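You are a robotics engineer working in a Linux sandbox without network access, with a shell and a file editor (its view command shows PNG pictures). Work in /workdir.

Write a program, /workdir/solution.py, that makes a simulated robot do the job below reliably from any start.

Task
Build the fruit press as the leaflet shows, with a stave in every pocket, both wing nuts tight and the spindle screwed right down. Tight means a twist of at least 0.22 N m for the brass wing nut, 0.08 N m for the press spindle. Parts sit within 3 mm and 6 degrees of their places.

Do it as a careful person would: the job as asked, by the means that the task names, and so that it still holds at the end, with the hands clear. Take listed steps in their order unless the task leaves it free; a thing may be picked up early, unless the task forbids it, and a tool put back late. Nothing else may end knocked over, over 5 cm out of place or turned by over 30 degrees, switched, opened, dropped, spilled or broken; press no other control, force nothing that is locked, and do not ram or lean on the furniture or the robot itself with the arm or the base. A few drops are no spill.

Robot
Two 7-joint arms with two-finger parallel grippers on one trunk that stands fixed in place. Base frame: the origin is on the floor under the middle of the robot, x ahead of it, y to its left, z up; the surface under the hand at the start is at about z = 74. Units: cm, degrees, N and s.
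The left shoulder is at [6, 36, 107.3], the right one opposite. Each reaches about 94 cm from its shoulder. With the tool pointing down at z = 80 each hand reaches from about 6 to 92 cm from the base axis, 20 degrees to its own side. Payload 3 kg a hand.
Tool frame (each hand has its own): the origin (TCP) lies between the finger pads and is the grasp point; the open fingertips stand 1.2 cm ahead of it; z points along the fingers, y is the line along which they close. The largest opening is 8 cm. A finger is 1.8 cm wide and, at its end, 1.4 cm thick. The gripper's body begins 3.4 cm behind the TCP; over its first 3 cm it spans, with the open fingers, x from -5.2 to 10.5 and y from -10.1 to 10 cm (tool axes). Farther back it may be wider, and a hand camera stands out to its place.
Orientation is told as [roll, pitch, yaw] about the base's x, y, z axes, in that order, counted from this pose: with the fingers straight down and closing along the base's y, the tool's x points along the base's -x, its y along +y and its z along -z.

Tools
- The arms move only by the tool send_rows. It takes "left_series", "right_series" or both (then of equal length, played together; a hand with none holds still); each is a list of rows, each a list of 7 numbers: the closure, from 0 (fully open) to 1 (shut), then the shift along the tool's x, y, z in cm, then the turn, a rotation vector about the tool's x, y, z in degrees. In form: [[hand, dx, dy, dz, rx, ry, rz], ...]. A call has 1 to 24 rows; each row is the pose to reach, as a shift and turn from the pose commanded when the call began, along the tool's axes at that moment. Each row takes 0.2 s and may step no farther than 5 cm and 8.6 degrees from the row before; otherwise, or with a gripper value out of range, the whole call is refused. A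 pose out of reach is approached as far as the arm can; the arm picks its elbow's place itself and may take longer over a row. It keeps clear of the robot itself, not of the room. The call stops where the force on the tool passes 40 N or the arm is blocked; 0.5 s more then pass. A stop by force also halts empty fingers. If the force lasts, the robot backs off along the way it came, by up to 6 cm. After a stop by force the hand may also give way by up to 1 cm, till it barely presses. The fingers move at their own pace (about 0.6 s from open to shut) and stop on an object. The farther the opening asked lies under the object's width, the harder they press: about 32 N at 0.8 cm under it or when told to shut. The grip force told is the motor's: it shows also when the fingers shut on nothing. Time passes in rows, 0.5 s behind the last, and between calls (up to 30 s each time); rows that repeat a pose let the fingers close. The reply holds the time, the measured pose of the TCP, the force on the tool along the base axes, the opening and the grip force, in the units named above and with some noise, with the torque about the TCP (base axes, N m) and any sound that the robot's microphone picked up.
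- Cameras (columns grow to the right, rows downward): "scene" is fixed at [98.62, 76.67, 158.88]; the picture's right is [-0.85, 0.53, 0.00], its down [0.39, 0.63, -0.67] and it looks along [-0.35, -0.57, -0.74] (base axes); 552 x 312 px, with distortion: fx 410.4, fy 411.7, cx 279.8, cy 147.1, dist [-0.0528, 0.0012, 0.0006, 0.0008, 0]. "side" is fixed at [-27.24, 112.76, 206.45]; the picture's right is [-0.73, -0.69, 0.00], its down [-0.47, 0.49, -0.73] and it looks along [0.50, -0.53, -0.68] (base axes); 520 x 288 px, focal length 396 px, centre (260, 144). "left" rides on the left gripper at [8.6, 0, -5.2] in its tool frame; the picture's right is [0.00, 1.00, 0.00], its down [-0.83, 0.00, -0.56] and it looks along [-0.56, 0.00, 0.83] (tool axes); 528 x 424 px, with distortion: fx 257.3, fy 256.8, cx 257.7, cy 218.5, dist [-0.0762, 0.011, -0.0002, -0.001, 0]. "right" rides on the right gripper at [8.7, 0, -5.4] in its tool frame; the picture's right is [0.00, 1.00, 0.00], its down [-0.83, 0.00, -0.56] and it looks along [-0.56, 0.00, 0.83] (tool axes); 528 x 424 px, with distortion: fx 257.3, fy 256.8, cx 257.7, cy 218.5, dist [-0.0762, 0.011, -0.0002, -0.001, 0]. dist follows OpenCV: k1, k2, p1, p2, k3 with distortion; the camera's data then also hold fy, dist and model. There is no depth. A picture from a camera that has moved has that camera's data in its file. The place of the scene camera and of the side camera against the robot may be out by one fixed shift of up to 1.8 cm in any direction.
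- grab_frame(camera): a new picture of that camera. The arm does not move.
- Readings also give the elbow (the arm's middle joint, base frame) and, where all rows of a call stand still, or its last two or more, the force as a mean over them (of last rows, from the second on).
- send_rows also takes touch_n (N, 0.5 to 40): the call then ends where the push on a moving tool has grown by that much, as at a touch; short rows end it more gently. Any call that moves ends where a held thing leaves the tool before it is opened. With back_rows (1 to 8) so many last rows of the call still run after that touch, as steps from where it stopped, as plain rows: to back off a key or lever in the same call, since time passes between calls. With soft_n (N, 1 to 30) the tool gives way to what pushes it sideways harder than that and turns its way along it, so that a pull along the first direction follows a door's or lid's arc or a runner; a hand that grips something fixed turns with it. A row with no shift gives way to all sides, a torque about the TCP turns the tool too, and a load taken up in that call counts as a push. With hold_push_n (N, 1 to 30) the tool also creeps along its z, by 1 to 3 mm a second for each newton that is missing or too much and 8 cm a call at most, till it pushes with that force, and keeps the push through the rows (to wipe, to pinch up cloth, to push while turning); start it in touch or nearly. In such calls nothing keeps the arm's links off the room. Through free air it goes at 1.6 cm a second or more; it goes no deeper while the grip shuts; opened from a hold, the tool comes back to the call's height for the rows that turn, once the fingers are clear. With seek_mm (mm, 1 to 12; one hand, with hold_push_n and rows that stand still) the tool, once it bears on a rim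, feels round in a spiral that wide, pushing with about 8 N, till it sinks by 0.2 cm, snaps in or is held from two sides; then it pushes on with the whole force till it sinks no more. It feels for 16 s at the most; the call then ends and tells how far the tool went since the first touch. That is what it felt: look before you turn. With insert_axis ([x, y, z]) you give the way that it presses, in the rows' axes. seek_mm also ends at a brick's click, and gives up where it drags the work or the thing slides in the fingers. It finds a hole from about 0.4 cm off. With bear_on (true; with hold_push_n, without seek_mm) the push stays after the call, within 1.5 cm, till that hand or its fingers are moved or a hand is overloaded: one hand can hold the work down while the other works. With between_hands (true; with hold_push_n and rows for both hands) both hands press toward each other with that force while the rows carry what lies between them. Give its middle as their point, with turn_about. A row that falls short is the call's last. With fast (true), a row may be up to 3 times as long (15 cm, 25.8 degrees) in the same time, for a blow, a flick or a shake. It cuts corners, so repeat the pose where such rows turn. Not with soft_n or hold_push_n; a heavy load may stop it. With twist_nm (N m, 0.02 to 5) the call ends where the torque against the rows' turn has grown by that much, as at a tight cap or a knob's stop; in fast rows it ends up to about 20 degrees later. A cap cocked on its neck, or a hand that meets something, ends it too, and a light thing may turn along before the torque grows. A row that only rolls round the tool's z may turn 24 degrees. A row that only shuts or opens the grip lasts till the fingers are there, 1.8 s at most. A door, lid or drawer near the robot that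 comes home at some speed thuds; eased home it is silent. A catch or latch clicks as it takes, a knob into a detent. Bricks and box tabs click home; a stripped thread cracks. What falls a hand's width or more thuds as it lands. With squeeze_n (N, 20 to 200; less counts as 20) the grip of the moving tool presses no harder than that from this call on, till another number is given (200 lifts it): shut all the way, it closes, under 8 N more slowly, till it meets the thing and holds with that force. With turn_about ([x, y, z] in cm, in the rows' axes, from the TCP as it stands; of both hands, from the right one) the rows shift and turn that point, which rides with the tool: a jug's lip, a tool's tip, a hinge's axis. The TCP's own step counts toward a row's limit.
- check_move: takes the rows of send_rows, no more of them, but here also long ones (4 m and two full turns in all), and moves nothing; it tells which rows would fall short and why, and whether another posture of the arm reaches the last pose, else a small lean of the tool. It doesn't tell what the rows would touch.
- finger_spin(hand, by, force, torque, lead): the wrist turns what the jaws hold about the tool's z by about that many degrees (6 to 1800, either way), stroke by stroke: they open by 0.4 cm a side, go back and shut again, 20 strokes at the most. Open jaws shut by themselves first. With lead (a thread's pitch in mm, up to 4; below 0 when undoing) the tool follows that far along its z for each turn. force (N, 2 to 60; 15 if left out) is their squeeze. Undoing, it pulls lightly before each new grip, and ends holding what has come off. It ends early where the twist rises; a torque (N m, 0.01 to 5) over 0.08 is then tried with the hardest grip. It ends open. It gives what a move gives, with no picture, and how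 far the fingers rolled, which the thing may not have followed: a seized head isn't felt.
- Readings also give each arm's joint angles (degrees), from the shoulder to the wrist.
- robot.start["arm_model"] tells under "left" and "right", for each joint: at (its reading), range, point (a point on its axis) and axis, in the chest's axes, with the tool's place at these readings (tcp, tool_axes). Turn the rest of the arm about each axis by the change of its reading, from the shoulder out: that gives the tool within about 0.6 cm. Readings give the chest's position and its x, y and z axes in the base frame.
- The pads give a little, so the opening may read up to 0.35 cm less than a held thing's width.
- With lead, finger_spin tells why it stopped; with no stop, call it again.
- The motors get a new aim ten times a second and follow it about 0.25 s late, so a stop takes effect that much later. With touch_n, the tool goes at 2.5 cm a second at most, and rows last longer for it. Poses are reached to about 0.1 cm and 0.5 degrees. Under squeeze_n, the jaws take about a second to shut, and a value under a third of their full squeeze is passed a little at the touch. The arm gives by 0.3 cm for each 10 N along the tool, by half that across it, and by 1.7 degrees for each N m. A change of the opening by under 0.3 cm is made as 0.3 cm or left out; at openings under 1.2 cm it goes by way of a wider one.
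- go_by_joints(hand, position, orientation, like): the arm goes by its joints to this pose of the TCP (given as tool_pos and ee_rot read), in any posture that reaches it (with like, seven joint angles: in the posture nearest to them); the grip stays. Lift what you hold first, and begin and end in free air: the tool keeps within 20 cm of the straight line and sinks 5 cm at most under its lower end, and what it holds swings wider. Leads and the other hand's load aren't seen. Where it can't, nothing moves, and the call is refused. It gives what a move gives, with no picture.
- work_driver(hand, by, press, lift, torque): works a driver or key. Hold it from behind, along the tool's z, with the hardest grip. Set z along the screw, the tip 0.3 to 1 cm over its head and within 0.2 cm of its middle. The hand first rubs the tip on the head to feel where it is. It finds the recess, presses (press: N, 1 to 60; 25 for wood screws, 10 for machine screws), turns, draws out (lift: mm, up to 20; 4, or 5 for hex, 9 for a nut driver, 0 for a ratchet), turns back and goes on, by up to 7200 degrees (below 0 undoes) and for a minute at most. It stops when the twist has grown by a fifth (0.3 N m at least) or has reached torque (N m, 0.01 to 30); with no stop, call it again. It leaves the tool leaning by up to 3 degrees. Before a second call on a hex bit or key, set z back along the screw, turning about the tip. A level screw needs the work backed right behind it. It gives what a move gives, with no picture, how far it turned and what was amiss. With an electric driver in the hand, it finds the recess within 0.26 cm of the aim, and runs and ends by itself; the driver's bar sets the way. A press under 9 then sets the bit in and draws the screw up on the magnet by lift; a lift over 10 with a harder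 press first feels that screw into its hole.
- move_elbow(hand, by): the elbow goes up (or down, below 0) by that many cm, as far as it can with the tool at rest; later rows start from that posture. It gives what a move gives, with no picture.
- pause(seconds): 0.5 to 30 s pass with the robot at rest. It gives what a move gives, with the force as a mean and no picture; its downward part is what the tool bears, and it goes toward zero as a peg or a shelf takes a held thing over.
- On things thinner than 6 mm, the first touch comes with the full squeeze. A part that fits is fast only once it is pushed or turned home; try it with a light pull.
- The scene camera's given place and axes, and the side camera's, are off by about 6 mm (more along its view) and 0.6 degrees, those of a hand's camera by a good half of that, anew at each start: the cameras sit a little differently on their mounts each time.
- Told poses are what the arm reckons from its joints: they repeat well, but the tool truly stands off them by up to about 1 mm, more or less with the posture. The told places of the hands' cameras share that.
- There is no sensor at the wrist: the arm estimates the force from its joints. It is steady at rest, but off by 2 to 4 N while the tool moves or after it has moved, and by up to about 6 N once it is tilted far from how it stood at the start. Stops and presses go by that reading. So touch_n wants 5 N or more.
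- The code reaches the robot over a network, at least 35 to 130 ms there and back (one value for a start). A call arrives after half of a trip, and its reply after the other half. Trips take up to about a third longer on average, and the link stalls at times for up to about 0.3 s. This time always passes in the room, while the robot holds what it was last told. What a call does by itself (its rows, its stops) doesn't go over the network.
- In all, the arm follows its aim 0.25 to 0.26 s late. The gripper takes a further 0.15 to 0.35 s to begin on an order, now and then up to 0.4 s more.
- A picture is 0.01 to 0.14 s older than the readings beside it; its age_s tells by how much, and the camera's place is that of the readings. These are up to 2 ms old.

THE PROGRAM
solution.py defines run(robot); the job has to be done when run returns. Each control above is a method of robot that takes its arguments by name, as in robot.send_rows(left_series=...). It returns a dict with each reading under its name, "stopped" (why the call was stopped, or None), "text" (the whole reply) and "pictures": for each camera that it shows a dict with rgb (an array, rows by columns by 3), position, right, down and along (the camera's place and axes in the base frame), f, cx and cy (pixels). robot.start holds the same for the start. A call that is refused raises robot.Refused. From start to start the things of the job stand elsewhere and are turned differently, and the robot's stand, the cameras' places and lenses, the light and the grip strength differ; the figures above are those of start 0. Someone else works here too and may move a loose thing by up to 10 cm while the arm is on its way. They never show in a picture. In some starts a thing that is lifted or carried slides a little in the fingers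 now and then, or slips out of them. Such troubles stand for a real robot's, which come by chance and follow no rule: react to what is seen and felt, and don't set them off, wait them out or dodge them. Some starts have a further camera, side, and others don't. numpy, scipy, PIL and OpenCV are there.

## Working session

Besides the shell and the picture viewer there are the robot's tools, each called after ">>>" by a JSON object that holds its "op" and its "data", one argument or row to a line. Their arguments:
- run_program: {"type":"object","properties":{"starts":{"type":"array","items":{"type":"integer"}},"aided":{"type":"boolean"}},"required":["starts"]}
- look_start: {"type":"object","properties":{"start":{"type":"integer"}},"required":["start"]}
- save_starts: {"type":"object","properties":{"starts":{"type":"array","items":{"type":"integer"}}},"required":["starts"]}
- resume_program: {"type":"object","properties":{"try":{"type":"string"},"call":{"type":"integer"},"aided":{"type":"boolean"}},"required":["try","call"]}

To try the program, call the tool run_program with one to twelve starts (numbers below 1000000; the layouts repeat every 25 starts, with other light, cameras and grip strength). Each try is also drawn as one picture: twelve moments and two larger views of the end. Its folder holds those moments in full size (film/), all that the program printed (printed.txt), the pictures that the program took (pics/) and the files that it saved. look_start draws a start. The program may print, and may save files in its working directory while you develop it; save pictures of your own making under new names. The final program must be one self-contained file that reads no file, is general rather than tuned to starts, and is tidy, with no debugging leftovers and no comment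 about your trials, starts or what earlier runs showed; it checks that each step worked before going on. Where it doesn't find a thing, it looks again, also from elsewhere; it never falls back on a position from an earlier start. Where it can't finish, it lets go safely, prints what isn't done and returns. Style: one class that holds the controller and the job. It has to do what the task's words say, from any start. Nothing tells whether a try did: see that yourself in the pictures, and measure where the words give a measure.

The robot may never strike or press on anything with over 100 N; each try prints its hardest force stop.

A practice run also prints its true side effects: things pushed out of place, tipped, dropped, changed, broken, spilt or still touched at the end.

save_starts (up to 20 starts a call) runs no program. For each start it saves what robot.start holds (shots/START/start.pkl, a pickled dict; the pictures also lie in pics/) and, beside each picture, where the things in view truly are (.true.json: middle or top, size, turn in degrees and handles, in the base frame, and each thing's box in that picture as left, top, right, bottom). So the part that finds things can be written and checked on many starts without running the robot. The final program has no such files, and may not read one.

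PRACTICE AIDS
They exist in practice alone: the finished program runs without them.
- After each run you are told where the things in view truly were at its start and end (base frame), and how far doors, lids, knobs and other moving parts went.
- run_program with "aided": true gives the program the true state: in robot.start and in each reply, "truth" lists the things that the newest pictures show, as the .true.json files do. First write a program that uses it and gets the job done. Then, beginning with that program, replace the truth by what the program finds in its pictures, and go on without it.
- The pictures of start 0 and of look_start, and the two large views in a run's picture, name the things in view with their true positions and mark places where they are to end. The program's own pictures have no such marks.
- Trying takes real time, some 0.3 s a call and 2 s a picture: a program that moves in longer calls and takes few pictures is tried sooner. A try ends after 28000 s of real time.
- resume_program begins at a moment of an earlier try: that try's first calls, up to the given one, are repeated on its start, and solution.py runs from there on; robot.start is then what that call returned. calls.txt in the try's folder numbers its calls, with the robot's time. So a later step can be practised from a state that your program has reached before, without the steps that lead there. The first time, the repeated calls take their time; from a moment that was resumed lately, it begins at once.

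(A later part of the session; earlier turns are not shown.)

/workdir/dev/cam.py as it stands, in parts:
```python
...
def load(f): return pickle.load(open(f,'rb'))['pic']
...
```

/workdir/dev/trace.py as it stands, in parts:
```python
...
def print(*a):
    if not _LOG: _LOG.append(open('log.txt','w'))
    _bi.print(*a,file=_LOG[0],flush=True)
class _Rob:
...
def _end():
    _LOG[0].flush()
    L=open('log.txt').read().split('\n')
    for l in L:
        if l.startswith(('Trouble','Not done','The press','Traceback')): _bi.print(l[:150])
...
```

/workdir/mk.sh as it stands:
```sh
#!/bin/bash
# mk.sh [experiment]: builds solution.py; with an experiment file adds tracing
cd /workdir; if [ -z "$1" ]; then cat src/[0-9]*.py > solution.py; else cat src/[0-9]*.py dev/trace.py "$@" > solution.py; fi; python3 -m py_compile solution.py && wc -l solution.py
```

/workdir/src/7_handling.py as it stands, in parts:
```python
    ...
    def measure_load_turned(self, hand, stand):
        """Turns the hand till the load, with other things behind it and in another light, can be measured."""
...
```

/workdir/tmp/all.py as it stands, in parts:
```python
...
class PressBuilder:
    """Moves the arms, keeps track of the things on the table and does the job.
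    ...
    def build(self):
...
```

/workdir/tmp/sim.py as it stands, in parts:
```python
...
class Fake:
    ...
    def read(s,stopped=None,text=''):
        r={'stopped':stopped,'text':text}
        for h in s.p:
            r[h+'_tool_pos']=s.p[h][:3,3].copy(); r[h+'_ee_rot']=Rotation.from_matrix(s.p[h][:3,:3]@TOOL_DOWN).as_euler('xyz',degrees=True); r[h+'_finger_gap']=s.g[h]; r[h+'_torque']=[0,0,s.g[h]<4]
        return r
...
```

View /workdir/tmp/a.png

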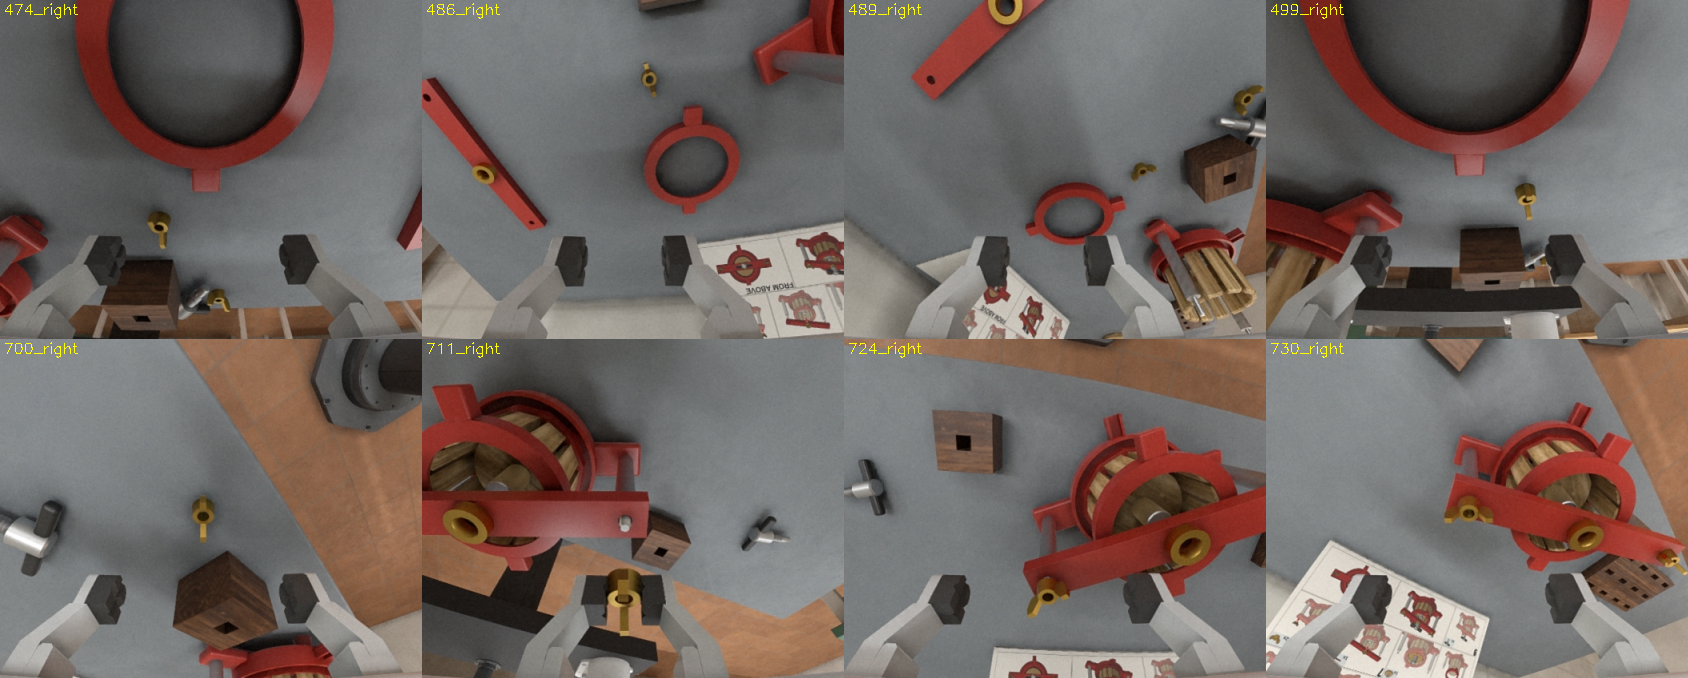

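```bash
cd /workdir
./mk.sh dev/x4.py; cat dev/x4.py; grep -n "stopped" dev/trace.py | head -5
```

```text
2087 solution.py
def run(robot):
    try: PressBuilder(_Rob(robot)).build()
    except Exception: print(_tb.format_exc())
    _end()
24:                        o['stopped']='x'; o['text']='the held thing left the tool'; s.last=o; return o
48:_wrap('lower',lambda s,r,h,p,*a,**k:f"    lower left {r:.2f} err {s.tool(h)[:2,3]-p[:2,3]} {rotvec(s.tool(h)@inverse(p))} "+_st(s,h)+(' stop' if s.reading['stopped'] else ''))
```

>>> {"op": "run_program", "data": {
  "starts": [260,262],
  "aided": true
}}

```text
start 260: the program ran to its end; ended at 1394 s after 848 calls; force stops 0; side effects: none; picture: runs/077_start260/film.png
truly, at the start (base frame, cm): press pan middle [80.3, 1.7, 81.7], turned -106.0 degrees; drain plate middle [83.2, 35.5, 75.3], turned -53.0 degrees; beech stave middle [59.6, 45.6, 79.0], turned -80.0 degrees; beech stave middle [60.5, 40.3, 79.0], turned -80.0 degrees; beech stave middle [61.5, 35.0, 79.0], turned -80.0 degrees; beech stave middle [62.4, 29.7, 79.0], turned -80.0 degrees; beech stave middle [64.5, 46.5, 79.0], turned -80.0 degrees; beech stave middle [65.4, 41.2, 79.0], turned -80.0 degrees; beech stave middle [66.4, 35.9, 79.0], turned -80.0 degrees; beech stave middle [67.3, 30.6, 79.0], turned -80.0 degrees; beech stave middle [69.4, 47.4, 79.0], turned -80.0 degrees; beech stave middle [70.4, 42.1, 79.0], turned -80.0 degrees; beech stave middle [71.3, 36.7, 79.0], turned -80.0 degrees; beech stave middle [72.2, 31.4, 79.0], turned -80.0 degrees; red hoop middle [84.8, -23.9, 74.8], turned -89.0 degrees; pressure plate middle [88.6, 50.1, 76.7], turned 11.0 degrees
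truly, at the end (base frame, cm): press pan middle [64.5, 2.2, 81.7], turned -62.0 degrees; drain plate middle [65.6, 2.8, 78.3], turned -115.0 degrees; beech stave middle [66.7, -2.3, 81.5], turned -167.0 degrees; beech stave middle [64.0, -2.2, 81.5], turned -17.0 degrees; beech stave middle [61.8, -0.8, 81.5], turned -47.0 degrees; beech stave middle [60.5, 1.6, 81.5], turned -77.0 degrees; beech stave middle [60.5, 4.3, 81.5], turned -107.0 degrees; beech stave middle [62.0, 6.6, 81.5], turned -137.0 degrees; beech stave middle [64.4, 7.9, 81.5], turned 13.0 degrees; beech stave middle [67.1, 7.8, 81.5], turned -17.0 degrees; beech stave middle [69.4, 6.4, 81.5], turned -47.0 degrees; beech stave middle [70.7, 3.9, 81.5], turned -77.0 degrees; beech stave middle [70.6, 1.2, 81.5], turned -107.0 degrees; beech stave middle [69.1, -1.0, 81.5], turned -137.0 degrees; red hoop middle [65.6, 2.9, 85.4], turned -61.0 degrees; pressure plate middle [65.6, 2.8, 82.3], turned 69.0 degrees
Trouble: the second nut slipped out of the fingers.
The press is built.

start 262: the program ran to its end; ended at 1369 s after 826 calls; force stops 0; side effects: none; picture: runs/077_start262/film.png
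truly, at the start (base frame, cm): press pan middle [72.3, 15.6, 81.7], turned 92.0 degrees; drain plate middle [89.1, 27.4, 75.3], turned 89.0 degrees; beech stave middle [60.3, 52.1, 79.0], turned -77.0 degrees; beech stave middle [61.5, 46.9, 79.0], turned -77.0 degrees; beech stave middle [62.7, 41.6, 79.0], turned -77.0 degrees; beech stave middle [63.8, 36.3, 79.0], turned -77.0 degrees; beech stave middle [65.1, 53.3, 79.0], turned -77.0 degrees; beech stave middle [66.3, 48.0, 79.0], turned -77.0 degrees; beech stave middle [67.5, 42.7, 79.0], turned -77.0 degrees; beech stave middle [68.7, 37.5, 79.0], turned -77.0 degrees; beech stave middle [70.0, 54.4, 79.0], turned -77.0 degrees; beech stave middle [71.2, 49.1, 79.0], turned -77.0 degrees; beech stave middle [72.4, 43.8, 79.0], turned -77.0 degrees; beech stave middle [73.6, 38.6, 79.0], turned -77.0 degrees; red hoop middle [80.6, -11.8, 74.8], turned 146.0 degrees; pressure plate middle [90.3, 49.9, 76.7], turned 36.0 degrees
truly, at the end (base frame, cm): press pan middle [66.2, 12.3, 81.7], turned 120.0 degrees; drain plate middle [65.1, 11.7, 78.3], turned -165.0 degrees; beech stave middle [63.7, 16.7, 81.5], turned 15.0 degrees; beech stave middle [66.4, 16.7, 81.5], turned -15.0 degrees; beech stave middle [68.8, 15.4, 81.5], turned -45.0 degrees; beech stave middle [70.2, 13.0, 81.5], turned -75.0 degrees; beech stave middle [70.2, 10.3, 81.5], turned -105.0 degrees; beech stave middle [68.9, 8.0, 81.5], turned -135.0 degrees; beech stave middle [66.5, 6.6, 81.5], turned 15.0 degrees; beech stave middle [63.8, 6.6, 81.5], turned -15.0 degrees; beech stave middle [61.5, 7.9, 81.5], turned -45.0 degrees; beech stave middle [60.1, 10.3, 81.5], turned -75.0 degrees; beech stave middle [60.1, 13.0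, 81.5], turned -105.0 degrees; beech stave middle [61.4, 15.3, 81.5], turned -135.0 degrees; red hoop middle [65.1, 11.6, 85.4], turned 120.0 degrees; pressure plate middle [65.1, 11.6, 82.3], turned 81.0 degrees
The press is built.
```

```bash
cd /workdir && python3 - <<'E'
L=[l.split() for l in open('runs/076_start260/calls.txt')]
t=[float(l[1]) for l in L]
def show(a,b): print(' '.join(f"{L[i][0]}{'P' if L[i][3]=='grab_frame' else ''}:{t[i]-t[i-1]:.1f}" for i in range(a,b)))
show(425,452); show(640,700)
E
grep -n "nut" runs/077_start260/log.txt | tail -n 8 | cut -c1-200; grep -n -B12 -A3 "second nut slipped" runs/077_start260/log.txt | cut -c1-170
cat > dev/x21.py <<'E'
_orig_ml=PressBuilder.measure_load; _seen=set()
def _ml(self,view):
    n=self.load.name
    if (n in ('stave 1','stave 6','stave 12') or not n.startswith('stave')) and n not in _seen:
        _seen.add(n); print('forced miss',n); return False
    return _orig_ml(self,view)
PressBuilder.measure_load=_ml
def run(robot):
    try: PressBuilder(_Rob(robot)).build()
    except Exception: print(_tb.format_exc())
    _end()
E
./mk.sh dev/x21.py
```

```text
426:3.4 427:0.7 428P:0.1 429:2.2 430:0.9 431:1.8 432:0.7 433:1.2 434:1.3 435:1.0 436:3.8 437:3.6 438:0.8 439P:0.0 440:3.7 441:0.7 442P:0.1 443:3.5 444:0.8 445P:0.0 446:3.7 447:0.7 448P:0.1 449:6.1 450:1.2 451:0.7 452P:0.1
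641:1.7 642:1.1 643:3.5 644:0.7 645P:0.1 646:1.3 647:0.9 648:2.0 649:0.7 650:1.2 651:1.3 652:2.5 653:4.4 654:2.7 655:0.8 656P:0.0 657:2.0 658:0.8 659:0.7 660:0.8 661:2.4 662:3.9 663:1.0 664:2.5 665:1.4 666:3.6 667:0.8 668P:0.0 669:3.7 670:0.7 671P:0.1 672:3.5 673:0.8 674P:0.0 675:1.5 676:1.0 677:2.0 678:0.7 679:1.7 680:0.7 681:1.8 682:1.0 683:2.1 684:1.1 685:1.4 686:0.7 687:1.4 688:2.5 689:1.2 690:2.2 691:0.7 692:0.8 693:1.3 694:4.2 695:1.2 696:2.1 697:0.8 698:1.8 699:7.4 700:1.2
625:    shown_at second nut 0.55 colour 0.65
627:    shown_at second nut 0.49 colour 0.64
629:    shown_at second nut 0.50 colour 0.64
631:    shown_at second nut 0.54 colour 0.66
637:  took second nut cost 1.5 at [  70.75   -6.74   89.33 -225.09    0.  ] c646 t1031.4 r [70.76 -6.74 91.42 45.    0.14] F[-0.23, -1.26, 1.73] M[0.17, 0.11, 0.1] gap 3.49
684:The second nut holds a twist of 0.92 N m.
685:== STATE fastensecondnut after call 719
686:The second nut is in place.
607-     v91 fit share 0.50 moved [-0.27 -0.34 -0.3 ] [-2.28  5.32 -8.63] 
608-     v91 fit share 0.66 moved [0.02 0.05 0.05] [-0.02 -0.64 -0.27] 
609-     v91 fit share 0.52 moved [ 0.2  -0.02  0.62] [ 0.67 -0.76 -5.83] 
610-     v91 fit share 0.34 moved [0.15 0.1  0.16] [ 2.11 -4.42 -0.59] 
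611-     v91 fit share 0.31 moved [-0.32 -0.1  -0.75] [-1.67  2.22 -6.16] 
612-     v91 fit share 0.16 moved [ 0.05 -0.02  0.13] [ 1.85 -2.48 -3.56] 
613-    hold [0.01 0.01 1.46] [0.17 0.49 2.9 ]
614-     v91 fit share 0.95 moved [-0.01  0.03  0.  ] [ 0.    0.   -0.47] 
615-    pan True [  65.49    2.98   74.   -241.98    0.  ]
616-    lower left 0.40 err [ 0.02 -0.12] [-0.09  0.06 -0.21] c628 t1002.1 r [  70.67   -6.83   90.91 -148.7     0.63] F[0.8, -1.7, 0.3] M[0.07, 0.14, -0.05] gap 1.58 sto
617-    roll 252 -> -110 c629 t1006.1 r [ 70.79  -6.79  90.84 -40.9    0.61] F[4.0, -2.3, 4.8] M[0.08, 0.17, 0.05] gap 1.58
618-      !! 632 send_rows ['stopped in row 4 (right hand): the held thing left the tool; the commanded pose is now the measured one']
619:Trouble: the second nut slipped out of the fingers.
620-     v93 fit share 0.99 moved [ 0.07  0.   -0.02] [ 0.    0.   17.27] 
621-    shown_at second nut 0.99 colour 0.77
622-     v93 fit share 0.99 moved [ 0.07  0.   -0.02] [  0.     0.   -12.71] 
2094 solution.py
```

>>> {"op": "run_program", "data": {
  "starts": [216,220,224],
  "aided": true
}}

```text
start 216: the program ran to its end; ended at 1398 s after 865 calls; force stops 0; side effects: none; picture: runs/078_start216/film.png
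truly, at the start (base frame, cm): press pan middle [63.9, -3.7, 81.7], turned 122.0 degrees; drain plate middle [85.9, 3.7, 75.3], turned -42.0 degrees; beech stave middle [62.4, 35.1, 79.0], turned -89.0 degrees; beech stave middle [62.5, 29.7, 79.0], turned -89.0 degrees; beech stave middle [62.6, 24.3, 79.0], turned -89.0 degrees; beech stave middle [62.7, 18.9, 79.0], turned -89.0 degrees; beech stave middle [67.4, 35.2, 79.0], turned -89.0 degrees; beech stave middle [67.5, 29.8, 79.0], turned -89.0 degrees; beech stave middle [67.6, 24.4, 79.0], turned -89.0 degrees; beech stave middle [67.7, 19.0, 79.0], turned -89.0 degrees; beech stave middle [72.4, 35.3, 79.0], turned -89.0 degrees; beech stave middle [72.5, 29.9, 79.0], turned -89.0 degrees; beech stave middle [72.6, 24.5, 79.0], turned -89.0 degrees; beech stave middle [72.7, 19.1, 79.0], turned -89.0 degrees; red hoop middle [79.5, -32.9, 74.8], turned -79.0 degrees; pressure plate middle [85.2, 28.1, 76.7], turned 49.0 degrees
truly, at the end (base frame, cm): press pan middle [63.9, -3.8, 81.7], turned 122.0 degrees; drain plate middle [63.0, -4.5, 78.3], turned 47.0 degrees; beech stave middle [61.3, 0.5, 81.5], turned -163.0 degrees; beech stave middle [64.1, 0.6, 81.5], turned -13.0 degrees; beech stave middle [66.5, -0.7, 81.5], turned -43.0 degrees; beech stave middle [67.9, -2.9, 81.5], turned -73.0 degrees; beech stave middle [68.0, -5.7, 81.5], turned -103.0 degrees; beech stave middle [66.7, -8.1, 81.5], turned -133.0 degrees; beech stave middle [64.4, -9.5, 81.5], turned -163.0 degrees; beech stave middle [61.7, -9.6, 81.5], turned -13.0 degrees; beech stave middle [59.3, -8.3, 81.5], turned -43.0 degrees; beech stave middle [57.9, -6.0, 81.5], turned -73.0 degrees; beech stave middle [57.8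, -3.3, 81.5], turned -103.0 degrees; beech stave middle [59.1, -0.9, 81.5], turned -133.0 degrees; red hoop middle [62.9, -4.5, 85.4], turned 122.0 degrees; pressure plate middle [62.9, -4.5, 82.3], turned 5.0 degrees
Trouble: the stave 2 slipped out of the fingers.
Trouble: the beam is not where it was seen.
The press is built.

start 220: the program ran to its end; ended at 1445 s after 893 calls; force stops 0; side effects: none; picture: runs/078_start220/film.png
truly, at the start (base frame, cm): press pan middle [68.8, 6.7, 81.7], turned 63.0 degrees; drain plate middle [90.0, 14.7, 75.3], turned 16.0 degrees; beech stave middle [59.8, 44.6, 79.0], turned -90.0 degrees; beech stave middle [59.8, 39.2, 79.0], turned -90.0 degrees; beech stave middle [59.8, 33.8, 79.0], turned -90.0 degrees; beech stave middle [59.7, 28.4, 79.0], turned -90.0 degrees; beech stave middle [64.8, 44.6, 79.0], turned -90.0 degrees; beech stave middle [64.8, 39.2, 79.0], turned -90.0 degrees; beech stave middle [64.8, 33.8, 79.0], turned -90.0 degrees; beech stave middle [64.7, 28.4, 79.0], turned -90.0 degrees; beech stave middle [69.8, 44.6, 79.0], turned -90.0 degrees; beech stave middle [69.8, 39.2, 79.0], turned -90.0 degrees; beech stave middle [69.8, 33.8, 79.0], turned -90.0 degrees; beech stave middle [69.7, 28.4, 79.0], turned -90.0 degrees; red hoop middle [83.3, -19.8, 74.8], turned -109.0 degrees; pressure plate middle [92.0, 30.5, 76.7], turned -50.0 degrees
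truly, at the end (base frame, cm): press pan middle [66.8, 5.7, 81.7], turned 120.0 degrees; drain plate middle [65.8, 5.1, 78.3], turned 77.0 degrees; beech stave middle [64.4, 10.2, 81.5], turned 15.0 degrees; beech stave middle [67.1, 10.2, 81.5], turned -15.0 degrees; beech stave middle [69.4, 8.8, 81.5], turned -45.0 degrees; beech stave middle [70.8, 6.5, 81.5], turned -75.0 degrees; beech stave middle [70.8, 3.8, 81.5], turned -105.0 degrees; beech stave middle [69.5, 1.5, 81.5], turned -135.0 degrees; beech stave middle [67.1, 0.1, 81.5], turned -165.0 degrees; beech stave middle [64.4, 0.1, 81.5], turned -15.0 degrees; beech stave middle [62.1, 1.4, 81.5], turned -45.0 degrees; beech stave middle [60.7, 3.8, 81.5], turned -75.0 degrees; beech stave middle [60.7, 6.5, 81.5], turned -105.0 degrees; beech stave middle [62.0, 8.8, 81.5], turned -135.0 degrees; red hoop middle [65.9, 5.2, 85.4], turned -60.0 degrees; pressure plate middle [65.8, 5.1, 82.3], turned -8.0 degrees
The press is built.

start 224: the program ran to its end; ended at 1389 s after 852 calls; force stops 0; side effects: none; picture: runs/078_start224/film.png
truly, at the start (base frame, cm): press pan middle [78.9, 5.5, 81.7], turned 119.0 degrees; drain plate middle [79.6, 34.0, 75.3], turned -22.0 degrees; beech stave middle [58.1, 42.9, 79.0], turned -83.0 degrees; beech stave middle [58.7, 37.6, 79.0], turned -83.0 degrees; beech stave middle [59.4, 32.2, 79.0], turned -83.0 degrees; beech stave middle [60.1, 26.9, 79.0], turned -83.0 degrees; beech stave middle [63.0, 43.6, 79.0], turned -83.0 degrees; beech stave middle [63.7, 38.2, 79.0], turned -83.0 degrees; beech stave middle [64.4, 32.9, 79.0], turned -83.0 degrees; beech stave middle [65.0, 27.5, 79.0], turned -83.0 degrees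; beech stave middle [68.0, 44.2, 79.0], turned -83.0 degrees; beech stave middle [68.7, 38.8, 79.0], turned -83.0 degrees; beech stave middle [69.3, 33.5, 79.0], turned -83.0 degrees; beech stave middle [70.0, 28.1, 79.0], turned -83.0 degrees; red hoop middle [86.9, -20.7, 74.8], turned -87.0 degrees; pressure plate middle [83.0, 48.7, 76.7], turned 80.0 degrees
truly, at the end (base frame, cm): press pan middle [67.4, 4.1, 81.7], turned 121.0 degrees; drain plate middle [66.3, 3.5, 78.3], turned 40.0 degrees; beech stave middle [65.0, 8.6, 81.5], turned 15.0 degrees; beech stave middle [67.7, 8.6, 81.5], turned -14.0 degrees; beech stave middle [70.1, 7.2, 81.5], turned -44.0 degrees; beech stave middle [71.5, 4.9, 81.5], turned -74.0 degrees; beech stave middle [71.5, 2.2, 81.5], turned -105.0 degrees; beech stave middle [70.1, -0.2, 81.5], turned -134.0 degrees; beech stave middle [67.8, -1.5, 81.5], turned -165.0 degrees; beech stave middle [65.1, -1.5, 81.5], turned -14.0 degrees; beech stave middle [62.8, -0.2, 81.5], turned -44.0 degrees; beech stave middle [61.4, 2.1, 81.5], turned -74.0 degrees; beech stave middle [61.3, 4.8, 81.5], turned -105.0 degrees; beech stave middle [62.7, 7.2, 81.5], turned -134.0 degrees; red hoop middle [66.5, 3.6, 85.4], turned -59.0 degrees; pressure plate middle [66.4, 3.5, 82.3], turned 21.0 degrees
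The press is built.
```

```bash
cd /workdir && ./mk.sh && cp solution.py tmp/solution_079.py && wc -l solution.py && python3 -c "import ast;ast.parse(open('solution.py').read());print('ok')" && grep -n "^class \|^def " solution.py && grep -n -i "truth\|open(\|imwrite\|debug\|start 0\|trial" solution.py | head
```

```text
1997 solution.py
1997 solution.py
ok
24:def rotation(vector):
28:def rotvec(matrix):
32:def frame(position=(0, 0, 0), axes=None):
40:def upright(x=0.0, y=0.0, z=0.0, yaw=0.0):
44:def tool_at(position, yaw, pitch=0.0):
49:def raised(pose, height):
53:def inverse(pose):
57:def transform(pose, points):
61:def nudged(pose, step, axes=np.eye(3)):
66:def between(start, end, share):
70:def unit(vector):
74:def heading(angle):
78:def bearing(vector):
82:def yaw_of(pose):
86:def lean_of(pose):
90:def wrapped(angle, period=360):
94:def apart(pose, other):
98:def resembles(pose, other):
140:def line(start, end, normal, count, trim=0.2):
146:def circle(radius, z, sign, count, x=0.0):
151:def rectangle(dx, dy, z, sign, count_x, count_y, x=0.0):
157:def placed(pose, edges):
161:def corners(dx, dy, z):
165:def outline(vertices, eye, spacing=0.45, shortest=0.5):
185:def flanks(radius, bottom, top, eye, count):
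192:def end_arc(radius, z, sign, eye, count):
200:def unhidden(edges, eye, low, high):
207:def facing(edges, eye, sign=1):
211:def resting(kind, pose):
219:def pan_edges(empty):
226:def rack_edges(eye, staves):
233:def post_edges(eye, bare):
242:def edges_of(kind, eye):
299:def shape_of(kind, pose=np.eye(4)):
304:def pattern_of(kind, x, y):
356:def box_points(low, high, spacing=0.18):
361:def tube_points(inner, outer, bottom, top, x=0.0, spacing=0.18):
396:def finger_boxes(gap):
402:def make_view(picture, lens, tool, gap):
421:def camera_pose(view, mount=None):
426:def project(view, points, mount=None):
438:def sample(image, pixels, method=cv2.INTER_LINEAR):
443:def in_sight(view, pixels):
448:def channel(view, name):
458:def hues(view):
463:def colour_class(view, name):
482:def plan_view(views, xs, ys, height, name, cover=None):
494:def detect(views, kind, region, count=1, allowed=None, yaws=None, cover=None):
518:def carve(views, name, region, cover, alike, cell):
533:def detect_staves(views, region, cover, alike, count=3, cell=0.5):
553:def find_edges(view, edges, name, reach, mount):
580:def depth_map(view, points):
588:def unobstructed(view, points, cover, margin=0.0):
594:def patches(view, points):
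599:def fit(views, shape, pose, spread, reaches=(4, 3, 2, 1.5), axes=np.eye(3), cover=None, mount_spread=None, mount=None):
645:def best_fit(fits):
649:def fit_lookalikes(views, kind, found, spread, cover):
659:def colour_share(views, kind, pose, cover):
669:def stands_out(views, kind, pose):
675:def table_front(views):
682:def table_side(views, front, start):
689:def table_hue(views):
716:def cells(points):
721:def terrain_of(things):
732:def wrist_of(hand, tool):
742:def slack(hand, tool):
749:def within_reach(hand, tool):
756:def hand_points(gap):
761:def forearm_points(hand, tool):
771:def arm_points(hand, tool, gap):
775:def awkwardness(hand, tool, gap, terrain):
783:def effort(hand, tool, gap, terrain):
798:def fitting_grasps(kind):
804:def grasps_of(kind):
849:class PressBuilder:
1996:def run(robot):
```

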